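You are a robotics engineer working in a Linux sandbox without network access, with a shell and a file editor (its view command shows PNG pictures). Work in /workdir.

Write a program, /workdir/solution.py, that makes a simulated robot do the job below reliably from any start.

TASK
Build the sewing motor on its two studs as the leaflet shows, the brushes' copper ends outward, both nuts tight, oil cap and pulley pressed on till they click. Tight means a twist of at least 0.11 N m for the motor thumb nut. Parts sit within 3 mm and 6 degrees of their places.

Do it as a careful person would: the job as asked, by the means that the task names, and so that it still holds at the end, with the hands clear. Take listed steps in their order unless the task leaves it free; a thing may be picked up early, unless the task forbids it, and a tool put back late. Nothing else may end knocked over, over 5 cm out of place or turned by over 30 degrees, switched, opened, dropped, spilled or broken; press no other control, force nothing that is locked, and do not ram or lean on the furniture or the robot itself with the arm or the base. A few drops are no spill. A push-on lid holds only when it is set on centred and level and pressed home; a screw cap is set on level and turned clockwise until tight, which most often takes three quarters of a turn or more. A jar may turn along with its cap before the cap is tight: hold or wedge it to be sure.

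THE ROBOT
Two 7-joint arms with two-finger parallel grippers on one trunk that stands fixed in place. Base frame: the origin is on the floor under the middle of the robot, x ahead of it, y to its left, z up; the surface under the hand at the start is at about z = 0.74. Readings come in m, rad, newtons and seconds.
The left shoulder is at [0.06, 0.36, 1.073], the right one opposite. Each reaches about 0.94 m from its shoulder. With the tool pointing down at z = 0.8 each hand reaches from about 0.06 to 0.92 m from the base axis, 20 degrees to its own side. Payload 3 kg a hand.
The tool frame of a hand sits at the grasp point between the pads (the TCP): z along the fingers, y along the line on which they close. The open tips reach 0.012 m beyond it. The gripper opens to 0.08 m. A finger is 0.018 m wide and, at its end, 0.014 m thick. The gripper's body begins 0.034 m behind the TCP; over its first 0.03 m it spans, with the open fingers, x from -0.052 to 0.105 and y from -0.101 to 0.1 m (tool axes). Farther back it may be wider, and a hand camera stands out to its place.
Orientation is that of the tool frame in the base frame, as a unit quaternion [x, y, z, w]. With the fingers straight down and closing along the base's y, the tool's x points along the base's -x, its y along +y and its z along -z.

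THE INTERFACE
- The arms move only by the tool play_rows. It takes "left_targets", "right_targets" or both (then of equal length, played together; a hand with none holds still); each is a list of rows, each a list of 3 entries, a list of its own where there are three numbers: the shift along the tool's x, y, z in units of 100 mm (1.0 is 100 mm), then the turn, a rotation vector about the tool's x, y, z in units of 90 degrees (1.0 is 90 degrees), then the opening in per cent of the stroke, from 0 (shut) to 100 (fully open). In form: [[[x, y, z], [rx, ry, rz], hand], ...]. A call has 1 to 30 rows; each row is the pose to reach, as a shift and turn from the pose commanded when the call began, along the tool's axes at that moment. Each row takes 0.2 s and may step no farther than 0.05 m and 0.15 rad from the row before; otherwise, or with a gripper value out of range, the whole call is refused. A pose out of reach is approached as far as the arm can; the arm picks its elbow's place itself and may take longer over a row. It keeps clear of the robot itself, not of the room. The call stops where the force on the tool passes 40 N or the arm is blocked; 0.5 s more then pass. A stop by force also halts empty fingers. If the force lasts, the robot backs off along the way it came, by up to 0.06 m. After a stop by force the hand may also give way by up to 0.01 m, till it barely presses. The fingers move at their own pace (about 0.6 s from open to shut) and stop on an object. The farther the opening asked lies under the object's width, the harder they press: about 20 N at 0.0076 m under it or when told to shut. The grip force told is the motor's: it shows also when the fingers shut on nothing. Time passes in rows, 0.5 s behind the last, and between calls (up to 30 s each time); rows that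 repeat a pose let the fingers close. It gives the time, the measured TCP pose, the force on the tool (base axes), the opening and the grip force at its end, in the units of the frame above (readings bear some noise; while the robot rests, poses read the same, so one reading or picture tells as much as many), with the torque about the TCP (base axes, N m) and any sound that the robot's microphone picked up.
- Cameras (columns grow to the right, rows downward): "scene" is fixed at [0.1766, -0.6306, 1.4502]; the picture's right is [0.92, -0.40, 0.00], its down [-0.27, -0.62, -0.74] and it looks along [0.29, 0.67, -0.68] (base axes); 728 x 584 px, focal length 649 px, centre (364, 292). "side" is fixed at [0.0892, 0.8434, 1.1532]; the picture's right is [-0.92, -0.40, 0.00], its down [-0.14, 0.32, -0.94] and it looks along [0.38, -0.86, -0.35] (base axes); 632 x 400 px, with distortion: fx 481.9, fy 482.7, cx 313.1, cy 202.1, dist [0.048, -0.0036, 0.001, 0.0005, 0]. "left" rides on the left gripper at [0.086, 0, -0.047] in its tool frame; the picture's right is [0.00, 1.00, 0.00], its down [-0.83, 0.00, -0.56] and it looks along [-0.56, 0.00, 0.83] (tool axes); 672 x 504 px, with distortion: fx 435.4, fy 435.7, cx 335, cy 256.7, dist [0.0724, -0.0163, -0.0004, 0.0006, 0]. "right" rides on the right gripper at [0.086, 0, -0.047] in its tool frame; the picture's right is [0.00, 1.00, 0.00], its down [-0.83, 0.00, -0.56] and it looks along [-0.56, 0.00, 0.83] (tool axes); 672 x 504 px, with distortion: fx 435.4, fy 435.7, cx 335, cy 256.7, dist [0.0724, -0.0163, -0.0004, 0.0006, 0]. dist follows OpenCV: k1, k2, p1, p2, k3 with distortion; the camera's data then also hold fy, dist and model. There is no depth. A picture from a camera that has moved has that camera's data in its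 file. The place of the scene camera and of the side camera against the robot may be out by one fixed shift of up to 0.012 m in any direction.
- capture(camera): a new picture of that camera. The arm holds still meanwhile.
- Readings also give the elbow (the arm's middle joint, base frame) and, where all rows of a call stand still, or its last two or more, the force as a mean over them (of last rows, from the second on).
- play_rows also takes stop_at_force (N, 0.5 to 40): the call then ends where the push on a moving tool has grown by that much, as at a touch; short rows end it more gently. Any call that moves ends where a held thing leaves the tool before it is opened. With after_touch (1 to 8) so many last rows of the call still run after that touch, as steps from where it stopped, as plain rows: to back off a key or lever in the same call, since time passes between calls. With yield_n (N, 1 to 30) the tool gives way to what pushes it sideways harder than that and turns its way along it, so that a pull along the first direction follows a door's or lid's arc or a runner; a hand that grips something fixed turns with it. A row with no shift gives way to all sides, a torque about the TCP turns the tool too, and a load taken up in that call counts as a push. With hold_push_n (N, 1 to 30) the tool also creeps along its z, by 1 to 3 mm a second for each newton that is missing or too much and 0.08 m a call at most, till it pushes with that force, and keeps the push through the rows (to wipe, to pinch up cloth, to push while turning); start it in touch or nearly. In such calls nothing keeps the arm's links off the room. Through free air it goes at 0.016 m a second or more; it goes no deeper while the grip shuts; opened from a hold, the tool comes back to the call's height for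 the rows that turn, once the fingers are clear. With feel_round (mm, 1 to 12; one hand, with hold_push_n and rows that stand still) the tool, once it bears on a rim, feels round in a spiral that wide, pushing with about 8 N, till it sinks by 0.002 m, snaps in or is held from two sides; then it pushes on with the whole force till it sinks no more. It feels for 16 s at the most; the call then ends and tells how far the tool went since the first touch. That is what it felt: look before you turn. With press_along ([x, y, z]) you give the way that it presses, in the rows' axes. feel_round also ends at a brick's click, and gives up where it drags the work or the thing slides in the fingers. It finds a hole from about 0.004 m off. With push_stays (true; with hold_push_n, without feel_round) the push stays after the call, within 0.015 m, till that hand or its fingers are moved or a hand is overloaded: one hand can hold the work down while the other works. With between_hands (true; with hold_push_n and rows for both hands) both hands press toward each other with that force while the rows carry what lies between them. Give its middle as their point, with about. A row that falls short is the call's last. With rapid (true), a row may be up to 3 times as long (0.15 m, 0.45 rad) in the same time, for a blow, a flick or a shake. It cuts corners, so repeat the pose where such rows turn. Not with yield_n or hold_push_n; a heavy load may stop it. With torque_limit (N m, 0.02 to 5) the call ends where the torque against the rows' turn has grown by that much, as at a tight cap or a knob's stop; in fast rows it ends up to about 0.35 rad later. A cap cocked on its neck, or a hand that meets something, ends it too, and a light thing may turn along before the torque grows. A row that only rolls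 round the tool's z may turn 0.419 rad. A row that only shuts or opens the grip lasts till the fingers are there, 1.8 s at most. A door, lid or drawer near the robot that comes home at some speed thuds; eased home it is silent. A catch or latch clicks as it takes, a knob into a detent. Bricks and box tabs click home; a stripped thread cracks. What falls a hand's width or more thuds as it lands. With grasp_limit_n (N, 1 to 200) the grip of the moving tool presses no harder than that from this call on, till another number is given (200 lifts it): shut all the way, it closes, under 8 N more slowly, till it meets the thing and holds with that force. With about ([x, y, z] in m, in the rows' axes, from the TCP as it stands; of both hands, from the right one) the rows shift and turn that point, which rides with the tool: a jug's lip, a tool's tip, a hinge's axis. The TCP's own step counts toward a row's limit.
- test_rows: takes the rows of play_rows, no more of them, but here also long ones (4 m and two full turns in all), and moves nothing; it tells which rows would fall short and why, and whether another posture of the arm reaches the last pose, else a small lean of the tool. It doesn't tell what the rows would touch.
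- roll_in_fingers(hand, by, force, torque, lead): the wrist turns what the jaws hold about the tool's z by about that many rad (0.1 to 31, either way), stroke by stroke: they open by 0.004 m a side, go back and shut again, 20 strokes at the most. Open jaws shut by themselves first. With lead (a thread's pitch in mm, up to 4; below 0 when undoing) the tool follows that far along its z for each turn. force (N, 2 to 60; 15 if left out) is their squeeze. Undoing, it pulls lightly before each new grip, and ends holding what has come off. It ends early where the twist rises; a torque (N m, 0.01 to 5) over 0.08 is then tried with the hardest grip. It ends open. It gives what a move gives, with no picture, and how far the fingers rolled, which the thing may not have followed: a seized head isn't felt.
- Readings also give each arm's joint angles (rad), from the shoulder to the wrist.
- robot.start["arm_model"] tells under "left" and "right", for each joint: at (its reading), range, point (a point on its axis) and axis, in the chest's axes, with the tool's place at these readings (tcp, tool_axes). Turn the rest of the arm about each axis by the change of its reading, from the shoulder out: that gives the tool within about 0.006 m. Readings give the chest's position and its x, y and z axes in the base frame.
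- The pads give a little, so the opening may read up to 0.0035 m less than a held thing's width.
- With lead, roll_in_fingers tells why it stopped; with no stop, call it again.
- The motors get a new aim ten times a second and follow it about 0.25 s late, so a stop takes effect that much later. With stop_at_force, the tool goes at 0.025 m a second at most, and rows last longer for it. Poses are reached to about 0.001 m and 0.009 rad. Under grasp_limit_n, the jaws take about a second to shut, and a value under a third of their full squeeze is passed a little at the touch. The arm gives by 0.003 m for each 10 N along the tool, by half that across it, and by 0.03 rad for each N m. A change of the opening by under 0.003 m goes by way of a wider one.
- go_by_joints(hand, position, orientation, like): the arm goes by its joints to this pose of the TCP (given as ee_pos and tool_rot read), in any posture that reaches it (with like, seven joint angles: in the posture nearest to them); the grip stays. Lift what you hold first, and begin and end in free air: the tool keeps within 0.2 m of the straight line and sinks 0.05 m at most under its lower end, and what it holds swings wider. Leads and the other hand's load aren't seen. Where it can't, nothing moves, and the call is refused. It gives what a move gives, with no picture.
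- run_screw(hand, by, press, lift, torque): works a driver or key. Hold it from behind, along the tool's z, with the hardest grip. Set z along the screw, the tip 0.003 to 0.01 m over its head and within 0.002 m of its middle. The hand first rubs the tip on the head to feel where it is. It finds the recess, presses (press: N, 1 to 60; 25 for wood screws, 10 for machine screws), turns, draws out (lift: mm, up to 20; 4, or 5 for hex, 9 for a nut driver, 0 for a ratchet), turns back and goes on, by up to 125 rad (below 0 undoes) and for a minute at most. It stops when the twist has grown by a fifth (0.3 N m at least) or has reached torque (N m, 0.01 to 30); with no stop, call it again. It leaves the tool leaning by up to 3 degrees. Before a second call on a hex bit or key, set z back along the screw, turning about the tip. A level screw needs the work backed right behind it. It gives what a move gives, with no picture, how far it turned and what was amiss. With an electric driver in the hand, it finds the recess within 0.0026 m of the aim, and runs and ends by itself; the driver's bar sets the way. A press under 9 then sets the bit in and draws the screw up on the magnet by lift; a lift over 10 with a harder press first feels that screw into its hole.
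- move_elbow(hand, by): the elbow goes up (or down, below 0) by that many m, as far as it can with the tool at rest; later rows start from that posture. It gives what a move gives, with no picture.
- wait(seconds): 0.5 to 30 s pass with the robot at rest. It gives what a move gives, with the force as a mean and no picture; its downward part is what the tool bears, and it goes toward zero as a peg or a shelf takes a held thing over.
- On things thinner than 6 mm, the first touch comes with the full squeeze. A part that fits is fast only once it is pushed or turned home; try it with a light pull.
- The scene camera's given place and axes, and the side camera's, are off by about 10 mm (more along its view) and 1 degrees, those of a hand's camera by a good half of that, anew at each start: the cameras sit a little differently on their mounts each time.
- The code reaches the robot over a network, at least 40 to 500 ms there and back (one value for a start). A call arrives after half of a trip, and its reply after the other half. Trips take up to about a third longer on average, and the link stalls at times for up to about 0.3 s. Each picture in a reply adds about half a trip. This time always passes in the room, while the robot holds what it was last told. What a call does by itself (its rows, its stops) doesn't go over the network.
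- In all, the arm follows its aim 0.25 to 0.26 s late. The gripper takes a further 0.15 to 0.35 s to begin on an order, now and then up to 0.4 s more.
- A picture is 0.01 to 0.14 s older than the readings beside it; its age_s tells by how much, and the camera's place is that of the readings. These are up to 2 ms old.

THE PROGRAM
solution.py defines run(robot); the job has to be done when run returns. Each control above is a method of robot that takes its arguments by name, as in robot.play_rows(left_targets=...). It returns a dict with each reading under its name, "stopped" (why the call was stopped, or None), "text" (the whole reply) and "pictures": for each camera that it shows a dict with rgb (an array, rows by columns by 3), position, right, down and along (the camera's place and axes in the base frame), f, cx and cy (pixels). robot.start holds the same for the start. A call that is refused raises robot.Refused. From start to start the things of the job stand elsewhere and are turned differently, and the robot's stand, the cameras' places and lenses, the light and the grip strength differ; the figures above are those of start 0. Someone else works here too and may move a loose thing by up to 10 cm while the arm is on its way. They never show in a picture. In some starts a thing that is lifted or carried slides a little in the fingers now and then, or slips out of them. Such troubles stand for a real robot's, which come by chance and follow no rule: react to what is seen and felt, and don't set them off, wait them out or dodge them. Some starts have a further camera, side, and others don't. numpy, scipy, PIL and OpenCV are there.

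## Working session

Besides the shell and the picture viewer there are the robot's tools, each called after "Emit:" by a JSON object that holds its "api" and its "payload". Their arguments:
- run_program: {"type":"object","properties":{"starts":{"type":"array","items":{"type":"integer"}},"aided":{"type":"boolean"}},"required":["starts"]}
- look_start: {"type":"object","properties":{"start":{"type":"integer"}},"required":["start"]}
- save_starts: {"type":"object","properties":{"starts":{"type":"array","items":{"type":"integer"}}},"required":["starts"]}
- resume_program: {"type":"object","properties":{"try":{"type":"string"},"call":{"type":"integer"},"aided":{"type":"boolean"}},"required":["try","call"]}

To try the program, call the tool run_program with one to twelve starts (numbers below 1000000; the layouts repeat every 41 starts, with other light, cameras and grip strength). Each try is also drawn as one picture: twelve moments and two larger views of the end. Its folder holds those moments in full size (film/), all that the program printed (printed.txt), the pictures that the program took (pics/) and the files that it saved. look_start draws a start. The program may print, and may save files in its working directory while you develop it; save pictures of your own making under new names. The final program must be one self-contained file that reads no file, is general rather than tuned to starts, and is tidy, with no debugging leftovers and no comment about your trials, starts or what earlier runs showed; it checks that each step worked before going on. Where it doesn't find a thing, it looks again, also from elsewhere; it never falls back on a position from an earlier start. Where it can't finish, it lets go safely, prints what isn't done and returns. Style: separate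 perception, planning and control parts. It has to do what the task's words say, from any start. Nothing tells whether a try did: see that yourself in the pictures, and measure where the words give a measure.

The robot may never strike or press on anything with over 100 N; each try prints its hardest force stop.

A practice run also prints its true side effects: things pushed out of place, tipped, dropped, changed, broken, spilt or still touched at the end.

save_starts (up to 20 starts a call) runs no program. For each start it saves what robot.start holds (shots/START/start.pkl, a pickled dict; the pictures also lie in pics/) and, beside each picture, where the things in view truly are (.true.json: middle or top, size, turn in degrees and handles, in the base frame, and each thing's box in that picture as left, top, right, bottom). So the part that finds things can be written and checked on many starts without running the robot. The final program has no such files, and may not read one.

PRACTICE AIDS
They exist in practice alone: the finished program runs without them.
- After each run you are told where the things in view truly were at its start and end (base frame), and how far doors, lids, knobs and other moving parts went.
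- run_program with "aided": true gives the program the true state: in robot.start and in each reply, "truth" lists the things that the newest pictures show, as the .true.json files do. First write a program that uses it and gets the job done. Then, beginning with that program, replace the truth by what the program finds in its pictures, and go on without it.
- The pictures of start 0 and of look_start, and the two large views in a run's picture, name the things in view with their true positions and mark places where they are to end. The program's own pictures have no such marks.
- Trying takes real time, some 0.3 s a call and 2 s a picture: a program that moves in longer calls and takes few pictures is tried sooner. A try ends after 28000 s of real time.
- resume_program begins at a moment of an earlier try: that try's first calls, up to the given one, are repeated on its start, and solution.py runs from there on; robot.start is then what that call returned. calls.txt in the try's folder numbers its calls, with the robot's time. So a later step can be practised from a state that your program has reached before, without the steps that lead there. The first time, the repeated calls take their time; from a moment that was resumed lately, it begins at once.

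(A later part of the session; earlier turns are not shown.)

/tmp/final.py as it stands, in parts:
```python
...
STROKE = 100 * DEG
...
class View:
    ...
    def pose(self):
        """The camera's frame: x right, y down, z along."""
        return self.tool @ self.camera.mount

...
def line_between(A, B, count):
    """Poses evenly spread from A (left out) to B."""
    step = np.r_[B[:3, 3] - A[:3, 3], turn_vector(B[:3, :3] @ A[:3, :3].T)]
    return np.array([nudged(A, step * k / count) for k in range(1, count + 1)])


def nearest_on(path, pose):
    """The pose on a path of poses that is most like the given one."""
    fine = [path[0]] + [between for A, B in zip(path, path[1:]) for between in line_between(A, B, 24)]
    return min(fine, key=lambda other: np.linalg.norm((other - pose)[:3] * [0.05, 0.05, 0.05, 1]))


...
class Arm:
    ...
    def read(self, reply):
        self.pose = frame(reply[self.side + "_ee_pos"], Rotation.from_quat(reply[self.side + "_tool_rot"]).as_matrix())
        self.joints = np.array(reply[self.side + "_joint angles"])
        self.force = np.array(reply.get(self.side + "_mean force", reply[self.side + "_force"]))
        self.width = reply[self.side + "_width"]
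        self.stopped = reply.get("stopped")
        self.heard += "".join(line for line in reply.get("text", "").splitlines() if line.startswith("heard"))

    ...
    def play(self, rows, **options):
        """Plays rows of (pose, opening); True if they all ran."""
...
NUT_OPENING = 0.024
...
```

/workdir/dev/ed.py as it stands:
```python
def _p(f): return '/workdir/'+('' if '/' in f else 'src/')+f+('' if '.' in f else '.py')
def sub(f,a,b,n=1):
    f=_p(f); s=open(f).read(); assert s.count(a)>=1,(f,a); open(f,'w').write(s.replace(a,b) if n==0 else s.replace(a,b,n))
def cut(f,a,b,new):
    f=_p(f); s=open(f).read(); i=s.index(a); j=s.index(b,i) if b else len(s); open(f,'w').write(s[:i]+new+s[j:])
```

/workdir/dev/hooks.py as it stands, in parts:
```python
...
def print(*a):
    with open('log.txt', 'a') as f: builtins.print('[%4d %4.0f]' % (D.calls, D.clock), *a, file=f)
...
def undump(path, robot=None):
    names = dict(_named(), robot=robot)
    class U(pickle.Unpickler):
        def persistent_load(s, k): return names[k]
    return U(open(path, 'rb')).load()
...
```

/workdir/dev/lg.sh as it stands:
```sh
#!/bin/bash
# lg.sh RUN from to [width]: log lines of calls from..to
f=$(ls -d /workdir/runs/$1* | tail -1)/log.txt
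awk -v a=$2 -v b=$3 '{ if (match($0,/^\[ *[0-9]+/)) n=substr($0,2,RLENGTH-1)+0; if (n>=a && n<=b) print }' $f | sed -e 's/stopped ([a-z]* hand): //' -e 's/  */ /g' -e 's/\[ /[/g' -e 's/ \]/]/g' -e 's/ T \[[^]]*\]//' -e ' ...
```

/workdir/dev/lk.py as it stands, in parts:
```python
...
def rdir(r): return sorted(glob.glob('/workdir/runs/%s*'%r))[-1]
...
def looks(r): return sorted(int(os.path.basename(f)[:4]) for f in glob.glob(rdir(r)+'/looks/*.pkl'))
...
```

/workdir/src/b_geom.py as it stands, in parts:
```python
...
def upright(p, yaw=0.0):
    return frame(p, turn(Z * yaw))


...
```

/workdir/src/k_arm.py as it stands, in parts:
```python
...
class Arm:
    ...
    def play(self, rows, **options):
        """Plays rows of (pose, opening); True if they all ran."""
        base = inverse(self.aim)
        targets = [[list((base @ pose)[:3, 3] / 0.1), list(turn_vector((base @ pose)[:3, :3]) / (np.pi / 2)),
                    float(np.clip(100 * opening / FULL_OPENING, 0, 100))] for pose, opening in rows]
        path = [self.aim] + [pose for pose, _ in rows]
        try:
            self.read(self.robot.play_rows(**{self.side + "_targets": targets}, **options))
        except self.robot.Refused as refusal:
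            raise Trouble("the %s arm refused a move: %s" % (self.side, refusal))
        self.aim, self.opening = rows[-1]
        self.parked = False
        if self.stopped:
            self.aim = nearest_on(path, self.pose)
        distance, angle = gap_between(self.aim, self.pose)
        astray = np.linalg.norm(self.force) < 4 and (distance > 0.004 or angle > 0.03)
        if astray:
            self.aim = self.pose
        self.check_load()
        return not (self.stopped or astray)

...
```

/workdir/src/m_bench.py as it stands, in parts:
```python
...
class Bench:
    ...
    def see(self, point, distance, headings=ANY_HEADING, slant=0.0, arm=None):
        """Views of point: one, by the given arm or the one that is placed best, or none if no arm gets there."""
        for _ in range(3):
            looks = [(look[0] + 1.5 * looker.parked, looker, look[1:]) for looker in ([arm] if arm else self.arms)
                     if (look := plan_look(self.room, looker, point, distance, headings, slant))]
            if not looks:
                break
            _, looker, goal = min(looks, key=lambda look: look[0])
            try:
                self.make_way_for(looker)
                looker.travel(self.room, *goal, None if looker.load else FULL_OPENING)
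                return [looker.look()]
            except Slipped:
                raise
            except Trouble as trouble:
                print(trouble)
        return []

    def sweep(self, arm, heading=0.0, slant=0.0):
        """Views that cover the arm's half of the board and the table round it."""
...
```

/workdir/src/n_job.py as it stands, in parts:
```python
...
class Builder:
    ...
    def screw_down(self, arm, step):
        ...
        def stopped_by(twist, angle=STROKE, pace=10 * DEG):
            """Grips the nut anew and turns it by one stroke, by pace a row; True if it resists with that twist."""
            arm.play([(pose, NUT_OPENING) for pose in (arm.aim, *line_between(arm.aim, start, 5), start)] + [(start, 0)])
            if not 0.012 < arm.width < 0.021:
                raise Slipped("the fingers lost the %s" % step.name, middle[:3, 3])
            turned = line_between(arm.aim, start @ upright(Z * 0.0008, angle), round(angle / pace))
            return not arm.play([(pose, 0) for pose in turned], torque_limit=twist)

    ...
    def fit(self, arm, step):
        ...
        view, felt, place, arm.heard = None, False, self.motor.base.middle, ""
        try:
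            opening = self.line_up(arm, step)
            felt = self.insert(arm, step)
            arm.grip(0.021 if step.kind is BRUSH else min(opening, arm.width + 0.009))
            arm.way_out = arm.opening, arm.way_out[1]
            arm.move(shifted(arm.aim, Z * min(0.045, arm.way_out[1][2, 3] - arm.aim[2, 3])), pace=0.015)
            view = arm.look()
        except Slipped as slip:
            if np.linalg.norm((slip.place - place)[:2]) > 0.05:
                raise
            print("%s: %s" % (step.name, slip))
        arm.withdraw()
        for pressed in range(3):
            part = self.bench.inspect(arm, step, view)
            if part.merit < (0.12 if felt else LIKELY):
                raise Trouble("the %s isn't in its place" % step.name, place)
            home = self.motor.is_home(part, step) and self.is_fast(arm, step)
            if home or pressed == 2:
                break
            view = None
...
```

```bash
cd /workdir; export OMP_NUM_THREADS=1 OPENBLAS_NUM_THREADS=1; python - <<'EOF'
exec(open('/workdir/dev/ed.py').read())
sub('k_arm','''            self.aim = nearest_on(path, self.pose)
''','''            self.aim = nearest_on(path, self.pose) if "row's line" in self.stopped else self.pose
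''')
sub('n_job','''            arm.play([(pose, NUT_OPENING) for pose in (arm.aim, *line_between(arm.aim, start, 5), start)] + [(start, 0)])
''','''            centred = nearest_on([start, start @ upright((0, 0, 0), STROKE)], arm.aim)
            arm.play([(pose, NUT_OPENING) for pose in (arm.aim, centred, *line_between(centred, start, 5), start)] + [(start, 0)])
''')
sub('n_job','''        except Slipped as slip:
            if np.linalg.norm((slip.place - place)[:2]) > 0.05:
                raise
            print("%s: %s" % (step.name, slip))
''','''        except Trouble as trouble:
            if arm.load or np.linalg.norm((arm.pose[:3, 3] - place)[:2]) > 0.05:
                raise
            print("%s: %s" % (step.name, trouble))
''')
EOF
grep -rh "the commanded pose is now the measured one)" runs/*/log.txt runs/*/printed.txt | cut -c1-260 | head -3; echo; grep -h "seated bearing bush" runs/03[678]*/log.txt | awk '{ if ($0 ~ / 3[0-9]\.[0-9]* *\] tilt/) print }' | sed 's/.*\] tilt/tilt/' | awk '{printf "%s ", $5}'; echo; cat > dev/t54.py <<'EOF'
exec(open('/workdir/dev/lk.py').read().split("if __name__")[0])
r='038_start258'; last=None
for n in looks(r):
    if 105<n<560:
        d=undump('%s/looks/%04d.pkl'%(rdir(r),n))
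        s=[(t['name'][-4:],t['centre'][2],t['tilt']) for t in d['truth'] if ('bush' in t['name'] or 'wick' in t['name'] or 'plate' in t['name']) and np.hypot(t['centre'][0]-0.478,t['centre'][1]+0.023)<0.01 and t['centre'][2]<0.82]
        if s and s!=last: print(n,d['tag'],s); last=s
EOF
python dev/t54.py
```

```text
[ 350  492] the left arm was stopped on its way (stopped (left hand): the held thing left the tool; the commanded pose is now the measured one)
[ 108  210] the right arm was stopped on its way (stopped (right hand): the held thing left the tool; the commanded pose is now the measured one)
[ 435  770] the left arm was stopped on its way (stopped (left hand): the held thing left the tool; the commanded pose is now the measured one)

0.1 -1.7] -0.1 -0. -0. 0.3] -0. -0. 0.2] 0.6] -0.1 -0. 0.4] 0.4 -0.5] -0.5] -0.2] 0.3] -0.1 -0. 0.3] -0. -0. 0.1] 0.3] -0. -0.1 0.3] 0.1] 0.2] 0.] 0.1] 
107 lower bush [('bush', 0.796, 0)]
111 lower bush [('bush', 0.787, 40)]
132 lower wick [('wick', 0.8, 0), ('bush', 0.787, 40)]
148 lower wick [('wick', 0.795, 16), ('bush', 0.787, 40)]
173 lower wick [('wick', 0.794, 11), ('bush', 0.787, 40)]
192 lower wick [('wick', 0.794, 9), ('bush', 0.787, 40)]
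231 brush plate [('wick', 0.794, 2), ('bush', 0.787, 40), ('late', 0.805, 2)]
254 brush plate [('wick', 0.793, 0), ('bush', 0.787, 35), ('late', 0.804, 0)]
302 first brush [('wick', 0.793, 1), ('bush', 0.787, 35), ('late', 0.805, 1)]
353 first brush [('wick', 0.793, 2), ('bush', 0.787, 35), ('late', 0.805, 2)]
356 first brush [('wick', 0.793, 3), ('bush', 0.787, 34), ('late', 0.804, 3)]
361 first brush [('wick', 0.793, 1), ('bush', 0.787, 32), ('late', 0.804, 1)]
396 second brush [('wick', 0.793, 2), ('bush', 0.787, 32), ('late', 0.804, 2)]
427 second brush [('wick', 0.792, 1), ('bush', 0.787, 26), ('late', 0.804, 1)]
439 field stack [('wick', 0.792, 3), ('bush', 0.787, 25), ('late', 0.804, 3)]
465 field stack [('wick', 0.791, 0), ('bush', 0.786, 17), ('late', 0.802, 0)]
478 armature [('wick', 0.787, 0), ('bush', 0.784, 0), ('late', 0.802, 0)]
```

```bash
cd /workdir; bash dev/lg.sh 038_start251 395 470 190 | grep -v "^\[[0-9]* [0-9]*\] \. z"; bash dev/lg.sh 038_start251 535 566 190;  bash dev/lg.sh 038_start251 636 740 190 | grep -v "^\[[0-9]* [0-9]*\] \. z"| head -30; bash dev/lg.sh 038_start269 415 440 190
```

```text
[399 517] identify 2 armature at [522.6 -139.2 16.9] tilt 90 yaw 26 m0.49 truth-[0.4 0.2 0.1] tilt90 moved [0.7 -0.3 0.]
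[399 517] plan left armature lean -29 head 26 c3.3 open+14 PUT lean 61 tilt 0 at [465.2 345.4]
[404 522] resight armature at [522.9 -139.3 16.9] tilt 90 yaw 26 m0.63 truth-[0.1 0.3 0.1] tilt90 moved [0.4 -0.1 0.]
[413 531] gripped w33.2 in hand [-44.9 0.1 28.6] vs [-44.8 0.2 28.6] m0.43 grip 35.0 truth-[-0.9 0.1 0.] tilt90
[414 533] > set_down
[415 534] armature: the left arm didn't get there (out of reach)
[415 534] > set_down
[420 543] load m0.76 w33.5 SLID [1.3 -0.2 1.9] 0.4 deg truth-[-0.5 -0.3 -1.1] tilt0
[424 546] load m0.76 w33.5 truth-[0.1 -0.2 -1.2] tilt0
[424 546] > let_go
[426 549] pushed True in 1 short 2.5 F [-1.2 0. -0.1]
[428 551] == armature real 685
[428 551] plan left armature lean 0 head -165 c0.8 open+14 
[433 557] resight armature at [465.2 344.7 63.] tilt 0 yaw -0 m0.59 truth-[-0.2 0.3 -0.] tilt0 moved [0. -0.7 -0.]
[441 566] gripped w6.0 in hand [-0.5 -0.1 111.7] vs [-0.5 -0.9 111.8] m0.65 grip 35.3 truth-[-0.1 -0.1 0.9] tilt0
[443 568] armature: the left arm didn't get there (out of reach)
[443 568] > set_down
[446 570] load m0.62 w6.0 truth-[-0.4 -0.2 0.1] tilt0
[446 570] > let_go
[448 573] pushed True in 1 short 0.6 F [-0.4 -0.1 3.4]
[450 575] == armature real 711
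[450 575] plan left armature lean 0 head -165 c0.5 open+14 
[454 578] resight armature at [465.7 345.5 63.] tilt 0 yaw -0 m0.59 truth-[0.3 0.5 -0.] tilt0 moved [0.5 0.2 -0.]
[461 585] gripped w6.3 in hand [0.5 -0.1 110.3] vs [0.5 -0.3 110.8] m0.63 grip 35.0 truth-[0.3 0.5 -0.5] tilt0
[466 593] load m0.65 w6.3 truth-[-0.5 -0.3 0.4] tilt0
[466 593] miss(tool) [-1.5 -0.1] z283.9 pose-aim [-0. -0. 0.1] base [415.3 80.] 28.52 m0.51 F [-0.07 -0.19 -1.97]
[468 598] pushed True in 1 short 0.0 F [-0.9 0.2 -2.]
[470 599] load m0.62 w6.3 truth-[0.1 -0.4 -0.2] tilt0
[470 599] miss(tool) [1.5 0.7] z213.5 pose-aim [-1.3 -0.3 -0.2] base [415.6 79.8] 28.81 m0.43 F [0.27 0.28 -2.18]
[536 668] load m0.30 w14.8 truth-[0.1 -0. -0.1] tilt0
[536 668] miss(tool) [-0.6 1.5] z185.6 pose-aim [-0.4 -0.3 -0.3] base [415.8 80.8] 27.53 m0.37 F [-0.07 0.03 0.05]
[538 670] pushed True in 1 short -1.1 F [-0.3 0.1 0.2]
[540 671] load m0.28 w14.8 truth-[0.4 -0.4 0.5] tilt0
[540 671] miss(tool) [-0.2 0.] z162.0 pose-aim [0.1 -0. 1.2] base [416.2 80.7] 27.63 m0.36 F [0.02 -0.02 0.]
[541 673] pushed True in 1 short -0.2 F [0. -0.3 -0.1]
[543 675] pushed True in 1 short 0.6 F [-0.6 -0.9 5.2]
[548 680] seated thrust washer at [415.9 79.6 115.5] tilt 0 yaw 28 m0.37 truth-[0.1 0.4 0.5] tilt0 off [0.1 -0.9 0.1]
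[548 680] == upper shield real 857
[548 680] plan left upper shield lean -0 head 91 c0.6 open+14 
[552 686] resight upper shield at [419. -196.1 12.3] tilt 0 yaw 90 m0.59 truth-[0. 0.1 -0.3] tilt0 moved [0.3 -0.3 -0.]
[558 693] gripped w53.0 in hand [-0.1 0. 25.1] vs [-0.1 0.3 25.1] m0.50 grip 34.8 truth-[0.3 0. -0.3] tilt0
[563 698] load m0.49 w53.0 truth-[-0.1 0.4 -0.2] tilt0
[563 698] miss(tool) [0.6 0.4] z198.0 pose-aim [-0.6 -0.5 0.] base [415.8 80.6] 27.78 m0.40 F [0.1 0.23 -0.57]
[565 701] pushed True in 1 short -0.0 F [0.6 -0.8 -0.7]
[640 777] pushed False in 73 short 35.2 F [-2.8 -0.3 2.3]
[640 777] upper shield: the upper shield didn't go in
[641 778] > set_down
[644 782] load m0.49 w52.9 truth-[0.5 -0.3 -0.4] tilt0
[644 782] > let_go
[648 787] == upper shield real 1077
[648 787] plan left upper shield lean 0 head -0 c0.2 open+14 
[652 790] resight upper shield at [422.7 -196. 12.3] tilt 0 yaw 0 m0.57 truth-[0.3 0. -0.3] tilt0 moved [0.9 2.8 -0.]
[659 798] gripped w53.3 in hand [-0.3 0.1 24.2] vs [-0.3 0.4 24.5] m0.47 grip 34.8 truth-[0.3 -0.2 -0.6] tilt0
[663 802] load m0.59 w53.0 SLID [0.3 -0. 0.7] 0.6 deg truth-[-0.3 -0.7 -0.4] tilt0
[663 802] miss(tool) [-0.2 -0.1] z198.0 pose-aim [0.2 0. 0.] base [416.2 80.8] 27.65 m0.41 F [0.26 0.11 -0.92]
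[665 805] pushed True in 1 short 0.1 F [0.7 0.1 -0.8]
[667 806] load m0.57 w53.0 truth-[-0.9 -0.8 -0.3] tilt0
[667 806] miss(tool) [0.2 0.1] z173.9 pose-aim [0.1 -0.1 0.] base [416.2 80.8] 27.19 m0.40 F [0.04 -0.09 -0.37]
[668 809] pushed True in 1 short 0.4 F [0.6 0.1 0.2]
[673 814] seated upper shield at [416.4 80.1 112.1] tilt 1 yaw 27 m0.47 truth-[-0.4 -0.1 -0.1] tilt0 off [0.2 -0.5 -0.2]
[673 814] == upper bush real 1113
[673 814] plan left bearing bush lean 0 head 60 c0.2 open+14 
[677 818] resight bearing bush at [513.2 303.3 7.] tilt 0 yaw -1 m0.61 truth-[-0.2 -0.3 -0.] tilt0 moved [0.2 0.2 0.]
[684 825] gripped w15.0 in hand [-0.4 -0. 19.1] vs [-0.4 0.1 19.4] m0.46 grip 35.4 truth-[-0.1 -0.3 -0.3] tilt0
[688 829] load m0.48 w15.0 truth-[0.3 0.2 -0.3] tilt0
[688 829] miss(tool) [0.4 1.5] z192.4 pose-aim [0.1 -0.3 0.6] base [416.8 80.4] 28.34 m0.39 F [0.09 -0.17 -0.45]
[690 832] pushed True in 1 short -0.5 F [0.7 -0.2 -0.5]
[692 833] load m0.49 w15.0 truth-[-0.5 -0.2 -0.7] tilt0
[692 833] miss(tool) [-0.8 -0.] z170.8 pose-aim [0.2 -0.9 0.3] base [415.9 80.6] 27.37 m0.35 F [-0.04 -0.14 0.18]
[695 835] load m0.50 w15.0 truth-[-0.8 0.2 0.2] tilt0
[695 835] miss(tool) [0.5 0.1] z170.9 pose-aim [-0.1 -0.8 0.2] base [416.4 80.7] 27.47 m0.39 F [0.09 -0.03 -0.02]
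[696 837] pushed True in 1 short -0.5 F [0.7 0.4 -0.2]
[698 839] pushed True in 1 short -0.4 F [0.2 -1.1 2.7]
[703 844] seated bearing bush at [416.5 79.8 124.5] tilt 2 yaw 28 m0.56 truth-[0.5 0.2 0.5] tilt0 off [-0.1 -0.7 -1.]
[415 679] . z121.0 F [-0.6 -0.8 1.2] stopped in row 2 (left hand): FORCE; lies on the row's line, as far along as th
[417 682] . z121.1 F [-0.5 0. 0.9] stopped in row 2 (left hand): FORCE; lies on the row's line, as far along as th
[419 685] . z121.0 F [1.2 -0.3 1.6] stopped in row 2 (left hand): FORCE; lies on the row's line, as far along as th
[421 688] . z121.1 F [0.4 0.8 0.6] stopped in row 2 (left hand): FORCE; lies on the row's line, as far along as th
[423 691] . z121.1 F [0.5 -0.1 1.9] stopped in row 2 (left hand): FORCE; lies on the row's line, as far along as th
[425 693] . z121.1 F [-0.7 1.4 0.7] stopped in row 2 (left hand): FORCE; lies on the row's line, as far along as th
[427 696] . z121.1 F [-0.5 -0.4 0.2] stopped in row 2 (left hand): FORCE; lies on the row's line, as far along as th
[429 699] . z120.9 F [0.4 -0.1 1.1] stopped in row 2 (left hand): FORCE; lies on the row's line, as far along as th
[431 702] . z121.2 F [-0.3 0.2 0.9] stopped in row 2 (left hand): FORCE; lies on the row's line, as far along as th
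[433 704] . z120.7 F [0.2 -0.1 1.9] stopped in row 2 (left hand): FORCE; lies on the row's line, as far along as th
[435 707] . z121.1 F [-0.8 0.4 1.1] stopped in row 2 (left hand): FORCE; lies on the row's line, as far along as th
[437 710] . z121.0 F [-0.5 0.2 0.5] stopped in row 2 (left hand): FORCE; lies on the row's line, as far along as th
[437 710] pushed False in 73 short 4.0 F [-0.5 0.2 0.5]
[437 710] fan: the fan didn't go in
[438 712] > set_down
```

```bash
cd /workdir; ls; wc -l src/*; cat dev/build.sh; ls runs | tail -15
```

```text
dev
pics
runs
shots
solution.py
src
start0
    36 src/a_head.py
   256 src/b_geom.py
   224 src/c_kit.py
   227 src/d_view.py
   113 src/e1_calib.py
   313 src/e2_find.py
   182 src/e3_track.py
   105 src/f_kin.py
   142 src/g_room.py
   130 src/h_route.py
   340 src/i_grip.py
   160 src/k_arm.py
   222 src/m_bench.py
   370 src/n_job.py
  2820 total
#!/bin/bash
# build.sh [dev [extra.py]] : concatenates src (and the hooks) into solution.py
cd /workdir; cat src/*.py > solution.py
if [ "$1" = dev ]; then cat dev/hooks.py $2 >> solution.py; fi
python -c "import ast;ast.parse(open('solution.py').read())" && wc -l solution.py
037_start227
037_start238
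037_start241
038_start246
038_start247
038_start248
038_start251
038_start252
038_start257
038_start258
038_start263
038_start269
038_start274
038_start283
038_start285
```

```bash
cd /workdir; cat src/n_job.py
```

```text
# ======================================================================================
# The job: taking, setting down and fitting parts
# ======================================================================================

GENTLY, FIRMLY, SNAPPING = 7, 11, 26
SEATED, TIGHT, TIGHTER = 0.08, 0.115, 0.14
NUT_OPENING = 0.024
SNAP_ON = (CAP, PULLEY)
GIVE, PAD_GIVE = 0.15 * MM, 1.1 * MM
# Where a blocked part is tried next: rings of places round the first one (mm), some with a twist to either side (degrees).
PECKS = [np.r_[radius * MM * turn(Z * (radius + 2 * np.pi * (k * stride % count) / count)) @ X, Z * twist * DEG * (-1) ** k]
         for radius, count, stride, twist in ((0.7, 5, 2, 0), (0.5, 5, 2, 0.9), (1.3, 8, 3, 0), (1.0, 7, 2, 0.9), (2.1, 11, 4, 0))
         for k in range(count)]


class Builder:
    """Works through the leaflet; faults lists what it couldn't make sure of."""

    def __init__(self, bench):
        self.bench, self.room, self.motor = bench, bench.room, bench.motor
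        self.faults, self.tightened = [], set()

    def take(self, plan):
        """Picks a part up; False if a close look shows that it doesn't lie as was planned for."""
        arm, part, room = plan.arm, plan.part, self.room
        self.bench.make_way_for(arm)
        arm.travel(room, plan.pick.hover, plan.pick.posture, plan.pick.opening)
        found = resight(room, arm.look(), part)
        if found is None:
            arm.missed.append(plan.pick.hover)
            self.bench.doubt(part)
            return False
        found.pose = turned_like(found, part.pose)
        room.parts[room.parts.index(part)] = found
        distance, angle = gap_between(squared(found) @ plan.hold.tool, plan.pick.pose)
        pick = distance < 0.005 and angle < 7 * DEG and next(picks(room, arm, found, [plan.hold]), None)
        if not pick:
            return False
        self.close_on(arm, found, pick, plan.hold)
        felt = min(look_alikes(part.kind), key=lambda kind: abs(PINCHES[kind][0].width - PAD_GIVE - arm.width))
        if felt is not part.kind and not plan.hold.askew:
            arm.withdraw()
            self.bench.examine(found, [felt])
            return False
        self.lift(arm, found, pick, plan.hold)
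        return True

    def close_on(self, arm, part, pick, hold):
        """Comes down round a part and grips it."""
        part.sure = part.on_peg
        arm.move(pick.hover @ frame(Z * 0.01), opening=pick.opening)
        arm.way_out = pick.opening, pick.hover
        arm.move(pick.pose, pace=0.01, stop_at_force=GENTLY)
        arm.wait()
        if gap_between(pick.pose, arm.pose)[0] > 0.0028:
            arm.missed.append(pick.hover)
            raise Trouble("the fingers didn't get round the %s" % part.kind.name, part.middle)
        for _ in range(4):
            miss = (pick.pose - arm.pose)[:3, 3]
            if np.linalg.norm(miss[:2]) < 0.7 * MM:
                break
            arm.shift(miss, pick.pose[2, 3])
        arm.grip(0)
        if not (0.003 if hold.askew else hold.width - 0.004) < arm.width < hold.width + 0.0025:
            arm.missed.append(pick.hover)
            raise Trouble("the grip on the %s is %.1f mm wide" % (part.kind.name, arm.width / MM), part.middle)

    def lift(self, arm, part, pick, hold):
        """Measures how a part that has been gripped sits in the hand, and takes it off the ground."""
        self.room.lift(part)
        arm.load = Load(part.kind, inverse(arm.pose) @ part.pose, arm.width)
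        arm.load.in_hand = measure_gripped(arm.look(), part, hold.askew)
        arm.way_out = pick.opening, pick.hover if part.on_peg else shifted(arm.aim, Z * 0.04)
        arm.withdraw()

    def check_hold(self, arm, view, most):
        """Measures the load anew; False if it has slid in the fingers by more than most, or turned."""
        load = arm.load
        before, load.in_hand = load.in_hand, measure_load(view, load, self.motor.parts)
        distance, angle = slide_between(load.shape, before, load.in_hand)
        return distance < most and angle < 3 * DEG and abs(arm.width - load.width) < 0.0025

    def set_down(self, arm, hold=None, put=None, down=None):
        """Sets the load down as planned; without a plan, on a free spot and much as it hangs."""
        for _ in range(3):
            put, down = (put, down) if put else plan_unloading(self.room, arm, self.motor, hold)
            arm.travel(self.room, put.hover, put.posture)
            opening, arm.load.width = put.opening, arm.width
            if self.check_hold(arm, arm.look(), 0.002):
                break
            put = None
        self.let_go(arm, down, opening)

    def let_go(self, arm, down, opening):
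        """Lowers the load to about the pose down, and opens."""
        load = arm.load
        in_stand = load.kind is ARMATURE and tilt_of(down) < 50 * DEG
        mark = np.zeros(3) if in_stand else load.shape.middle
        goal = shifted(arm.aim, apply(down, mark) - apply(arm.pose @ load.in_hand, mark))
        arm.way_out = opening, shifted(goal, Z * 0.04)
        arm.go(shifted(goal, Z * 0.02))
        if not in_stand:
            arm.move(shifted(goal, Z * -0.0015), pace=0.003, stop_at_force=3)
        elif not self.push_home(arm, goal[2, 3], GENTLY, near=0.55 * STAND_DEPTH):
            raise Trouble("the armature didn't go into its stand")
        arm.grip(opening)
        sure = load.shape.radius > SMALL and tilt_of(down) < 0.5 * DEG
        self.room.parts.append(Part(load.kind, settled(self.room, load.shape, down), in_stand, sure))
        arm.withdraw()

    def free_hand(self, arm):
        """Takes a hand clear and sets down what it holds: straight below, if it gets to no better place."""
        arm.withdraw()
        try:
            if arm.load:
                self.set_down(arm)
        except Trouble:
            down = arm.load and plan_lowering(self.room, arm)
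            if down is None:
                raise
            self.let_go(arm, down, min(arm.width + 0.006, FULL_OPENING))

    @staticmethod
    def push_home(arm, height, force, deeper=0.0015, near=0.002):
        """Lowers the load till the tool is near height; True if it gets there. Where it is blocked, it pecks round about."""
        centre, least, pecks = arm.aim, np.inf, iter(PECKS)
        for _ in range(len(PECKS) + 12):
            arm.move(at_height(arm.aim, height - deeper), pace=0.005, stop_at_force=force)
            short = arm.pose[2, 3] - height
            if short < near:
                return True
            if short < least - 0.001:
                centre, least, pecks = shifted(arm.aim, GIVE * arm.force), short, iter(PECKS)
            peck, above = next(pecks, None), arm.pose[2, 3] + 0.002
            if peck is None:
                break
            arm.play([(at_height(pose, above), arm.opening) for pose in (arm.aim, nudged(centre, peck))])
        return False

    def sight_motor(self, arm, step):
        """Looks at the load and the motor together: the shift that brings the load over its way in, and whether the base was clear to see."""
        view = arm.look()
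        if not self.check_hold(arm, view, 3.5 * step.play):
            raise Trouble("the %s has slid in the fingers" % step.name)
        seen = measure_motor(view, self.motor, arm.load)
        if step.kind is BRUSH:
            measure_plate(view, self.motor, arm.load)
        if step.over_shaft and (view.tool @ arm.load.in_hand)[2, 3] > step.entry + 0.015:
            measure_shaft(view, self.motor, arm.load)
        return (self.motor.way_in(step)[:3, 3] - (view.tool @ arm.load.in_hand)[:3, 3]) * [1, 1, 0], seen

    def line_up(self, arm, step):
        """Brings the load to just over its way in; gives the opening that will free it."""
        for made_sure in (False, True):
            half, seat = plan_seating(self.room, arm, self.motor, step)
            arm.travel(self.room, seat.hover, seat.posture)
            miss, seen = self.sight_motor(arm, step)
            if made_sure or (seen and np.linalg.norm(miss) < 0.015):
                break
            self.bench.find_motor(arm)
        heading = wrap(yaw_of(self.motor.way_in(step)) + half * np.pi - yaw_of(arm.aim))
        over = nudged(arm.aim, np.r_[miss, Z * heading])
        arm.go(over)
        arm.way_out = seat.opening, over
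        height = max(step.entry + 0.003 + arm.load.in_hand[2, 3], LOWEST_BETWEEN_STUDS)
        low = self.push_home(arm, height, GENTLY, 0)
        for tries in range(14 if low else 0):
            miss = self.sight_motor(arm, step)[0]
            if low and np.linalg.norm(miss) < step.play * (1 + tries / 10):
                return seat.opening
            low = arm.shift(miss, height)
        arm.missed.append(seat.hover)
        raise Trouble("the %s can't be lined up" % step.name)

    def insert(self, arm, step):
        """Brings the load home from just over its way in; True if the hand has felt it arrive, False if it has to drop the rest."""
        hang = arm.load.in_hand[2, 3]
        height = self.motor.seat(step)[2, 3] + hang
        if step.kind in SNAP_ON:
            arrived = self.push_home(arm, height + 0.003, FIRMLY, 0)
            if arrived:
                arm.move(at_height(arm.aim, height - 0.007), pace=0.002, stop_at_force=SNAPPING)
        elif step.kind is NUT:
            arrived = self.push_home(arm, height + 0.0045, 5)
            if arrived:
                self.screw_down(arm, step)
        elif arm.aim[2, 3] > LOWEST_BETWEEN_STUDS + 0.001:
            if step.over_shaft and self.push_home(arm, step.entry + hang - 0.006, FIRMLY, 0):
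                arm.move(shifted(arm.aim, (self.motor.seat(step) - self.motor.way_in(step))[:3, 3]), stop_at_force=GENTLY)
            arrived = self.push_home(arm, max(height, LOWEST_BETWEEN_STUDS + 0.0015), FIRMLY)
        else:
            return False
        if not arrived:
            raise Trouble("the %s didn't go in" % step.name)
        return True

    def screw_down(self, arm, step):
        """Runs a nut that stands on its stud down stroke by stroke till it is seated, and twists it tight."""
        arm.grip(NUT_OPENING)
        view = arm.look()
        measure_motor(view, self.motor)
        seat = self.motor.seat(step)
        miss = (seat - view.tool)[:3, 3] + Z * (step.tips + FINGER_TIP)
        middle = nudged(arm.aim, np.r_[miss, Z * wrap(yaw_of(seat) - yaw_of(arm.aim), np.pi)])
        start = middle @ upright((0, 0, 0), -STROKE / 2)

        def stopped_by(twist, angle=STROKE, pace=10 * DEG):
            """Grips the nut anew and turns it by one stroke, by pace a row; True if it resists with that twist."""
            centred = nearest_on([start, start @ upright((0, 0, 0), STROKE)], arm.aim)
            arm.play([(pose, NUT_OPENING) for pose in (arm.aim, centred, *line_between(centred, start, 5), start)] + [(start, 0)])
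            if not 0.012 < arm.width < 0.021:
                raise Slipped("the fingers lost the %s" % step.name, middle[:3, 3])
            turned = line_between(arm.aim, start @ upright(Z * 0.0008, angle), round(angle / pace))
            return not arm.play([(pose, 0) for pose in turned], torque_limit=twist)

        seated = any(stopped_by(SEATED) and stopped_by(SEATED, 40 * DEG, 4 * DEG) for _ in range(50))
        if seated and (sum(stopped_by(TIGHTER, 40 * DEG, 2 * DEG) for _ in range(3)) > 1 or stopped_by(TIGHT, 40 * DEG, 2 * DEG)):
            self.tightened.add(step)
        arm.grip(NUT_OPENING)
        arm.move(middle)

    def drive_home(self, arm, step):
        """Goes back to a part of the motor: to screw a nut down, or to press on any other part with the fingertips."""
        opening, tips = (NUT_OPENING + 0.004, step.tips) if step.kind is NUT else (step.straddle, 0)
        planned, seat = self.motor.seat(step), plan_seating(self.room, arm, self.motor, step)[1]
        arm.travel(self.room, seat.hover, seat.posture, opening)
        measure_motor(arm.look(), self.motor)
        over = shifted(arm.aim, (self.motor.way_in(step) - planned)[:3, 3] * [1, 1, 0])
        arm.go(over)
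        arm.way_out = opening, over
        height = max(planned[2, 3] + tips + FINGER_TIP, LOWEST_BETWEEN_STUDS)
        force = SNAPPING if step.kind in SNAP_ON else FIRMLY
        if arm.move(at_height(over, height), pace=0.005, stop_at_force=force) and step.kind is NUT:
            self.screw_down(arm, step)

    def is_fast(self, arm, step):
        """Whether a nut has been felt to be tight, or a part that snaps on has been heard to; the others only rest in place."""
        return step in self.tightened if step.kind is NUT else step.kind not in SNAP_ON or "snap" in arm.heard

    def fit(self, arm, step):
        """Puts the load on the motor, and makes sure that it sits in its place."""
        view, felt, place, arm.heard = None, False, self.motor.base.middle, ""
        try:
            opening = self.line_up(arm, step)
            felt = self.insert(arm, step)
            arm.grip(0.021 if step.kind is BRUSH else min(opening, arm.width + 0.009))
            arm.way_out = arm.opening, arm.way_out[1]
            arm.move(shifted(arm.aim, Z * min(0.045, arm.way_out[1][2, 3] - arm.aim[2, 3])), pace=0.015)
            view = arm.look()
        except Trouble as trouble:
            if arm.load or np.linalg.norm((arm.pose[:3, 3] - place)[:2]) > 0.05:
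                raise
            print("%s: %s" % (step.name, trouble))
        arm.withdraw()
        for pressed in range(3):
            part = self.bench.inspect(arm, step, view)
            if part.merit < (0.12 if felt else LIKELY):
                raise Trouble("the %s isn't in its place" % step.name, place)
            home = self.motor.is_home(part, step) and self.is_fast(arm, step)
            if home or pressed == 2:
                break
            view = None
            try:
                self.drive_home(arm, step)
            except Trouble as trouble:
                print("%s: %s" % (step.name, trouble))
            arm.withdraw()
        if not home:
            self.faults.append("the %s doesn't seem to be home%s" % (step.name, " and tight" * (step.kind is NUT)))
        self.motor.parts.append(part)
        self.room.parts.append(part)

    def transfer(self, plan, step=None):
        """Carries out a plan; True if that has fitted the step's part."""
        if not plan.part.sure:
            self.bench.examine(plan.part)
        elif self.take(plan):
            if not plan.put:
                self.fit(plan.arm, step)
                return True
            self.set_down(plan.arm, plan.hold, plan.put, plan.down)
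        return False

    def uncover(self, kind):
        """Moves a large part elsewhere (the armature: into its stand), and looks where it lay."""
        for part in self.bench.examined(kind):
            plan = None if part.on_peg else plan_shift(self.room, self.bench.arms, self.motor, part, kind is ARMATURE)
            if plan:
                self.transfer(plan)
                self.bench.look_near(part.middle)

    def searches(self, missing):
        """Ways to find a part of a missing kind, in the order in which to try them."""
        alikes = functools.partial(self.bench.examine_look_alikes, missing)
        looks = [functools.partial(self.bench.look_everywhere, turn_number) for turn_number in range(4)]
        moves = [functools.partial(self.uncover, kind) for kind in (ARMATURE, SHIELD, PLATE, FIELD)]
        return iter([alikes, looks[0], moves[0], *looks[1:3], *moves[1:], looks[3]])

    def recover(self, trouble):
        """Frees the hands after a trouble, and looks at what it may have changed."""
        for arm in self.bench.arms:
            self.free_hand(arm)
        if trouble.place is not None:
            self.bench.look_near(trouble.place)

    def complete(self, step):
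        """Tries till a step is done; False if it can't be."""
        trouble, told, searches = None, [], self.searches(step.kind)
        for _ in range(40):
            try:
                if trouble:
                    self.recover(trouble)
                    trouble = None
                if self.bench.loose(step.kind):
                    if self.attempt(step):
                        return True
                elif search := next(searches, None):
                    search()
                else:
                    print("%s: it isn't to be found" % step.name)
                    break
            except Trouble as error:
                print("%s: %s" % (step.name, error))
                trouble = error
                told.append(str(error))
                if told.count(told[-1]) > 5:
                    break
        return False

    def attempt(self, step):
        """One move towards fitting a step's part; True if it is then fitted."""
        parts = self.bench.examined(step.kind)
        return bool(parts) and self.transfer(plan_step(self.room, self.bench.arms, self.motor, step, parts), step)

    def clear_away(self):
        """Sets down what the hands still hold, and takes them clear of the work."""
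        for arm in sorted(self.bench.arms, key=lambda arm: arm.parked):
            for _ in range(3):
                try:
                    self.free_hand(arm)
                    arm.park(self.room)
                except Trouble as trouble:
                    print(trouble)


def build(bench):
    """Fits the parts that are still missing, and tells what is left undone."""
    builder = Builder(bench)
    try:
        for step in STEPS[len(bench.motor.parts) - 1:]:
            if not builder.complete(step):
                break
    finally:
        builder.clear_away()
        undone = builder.faults + ["the %s isn't fitted" % step.name for step in STEPS[len(bench.motor.parts) - 1:]]
        print("Not done: " + "; ".join(undone) if undone else "The motor is built.")


def run(robot):
    bench = Bench(robot)
    for heading in (0, 90, 45):
        try:
            bench.survey(heading * DEG)
        except Trouble as trouble:
            print(trouble)
        else:
            return build(bench)
    print("Not done: nothing is fitted, since the board and the motor's base weren't found.")
```

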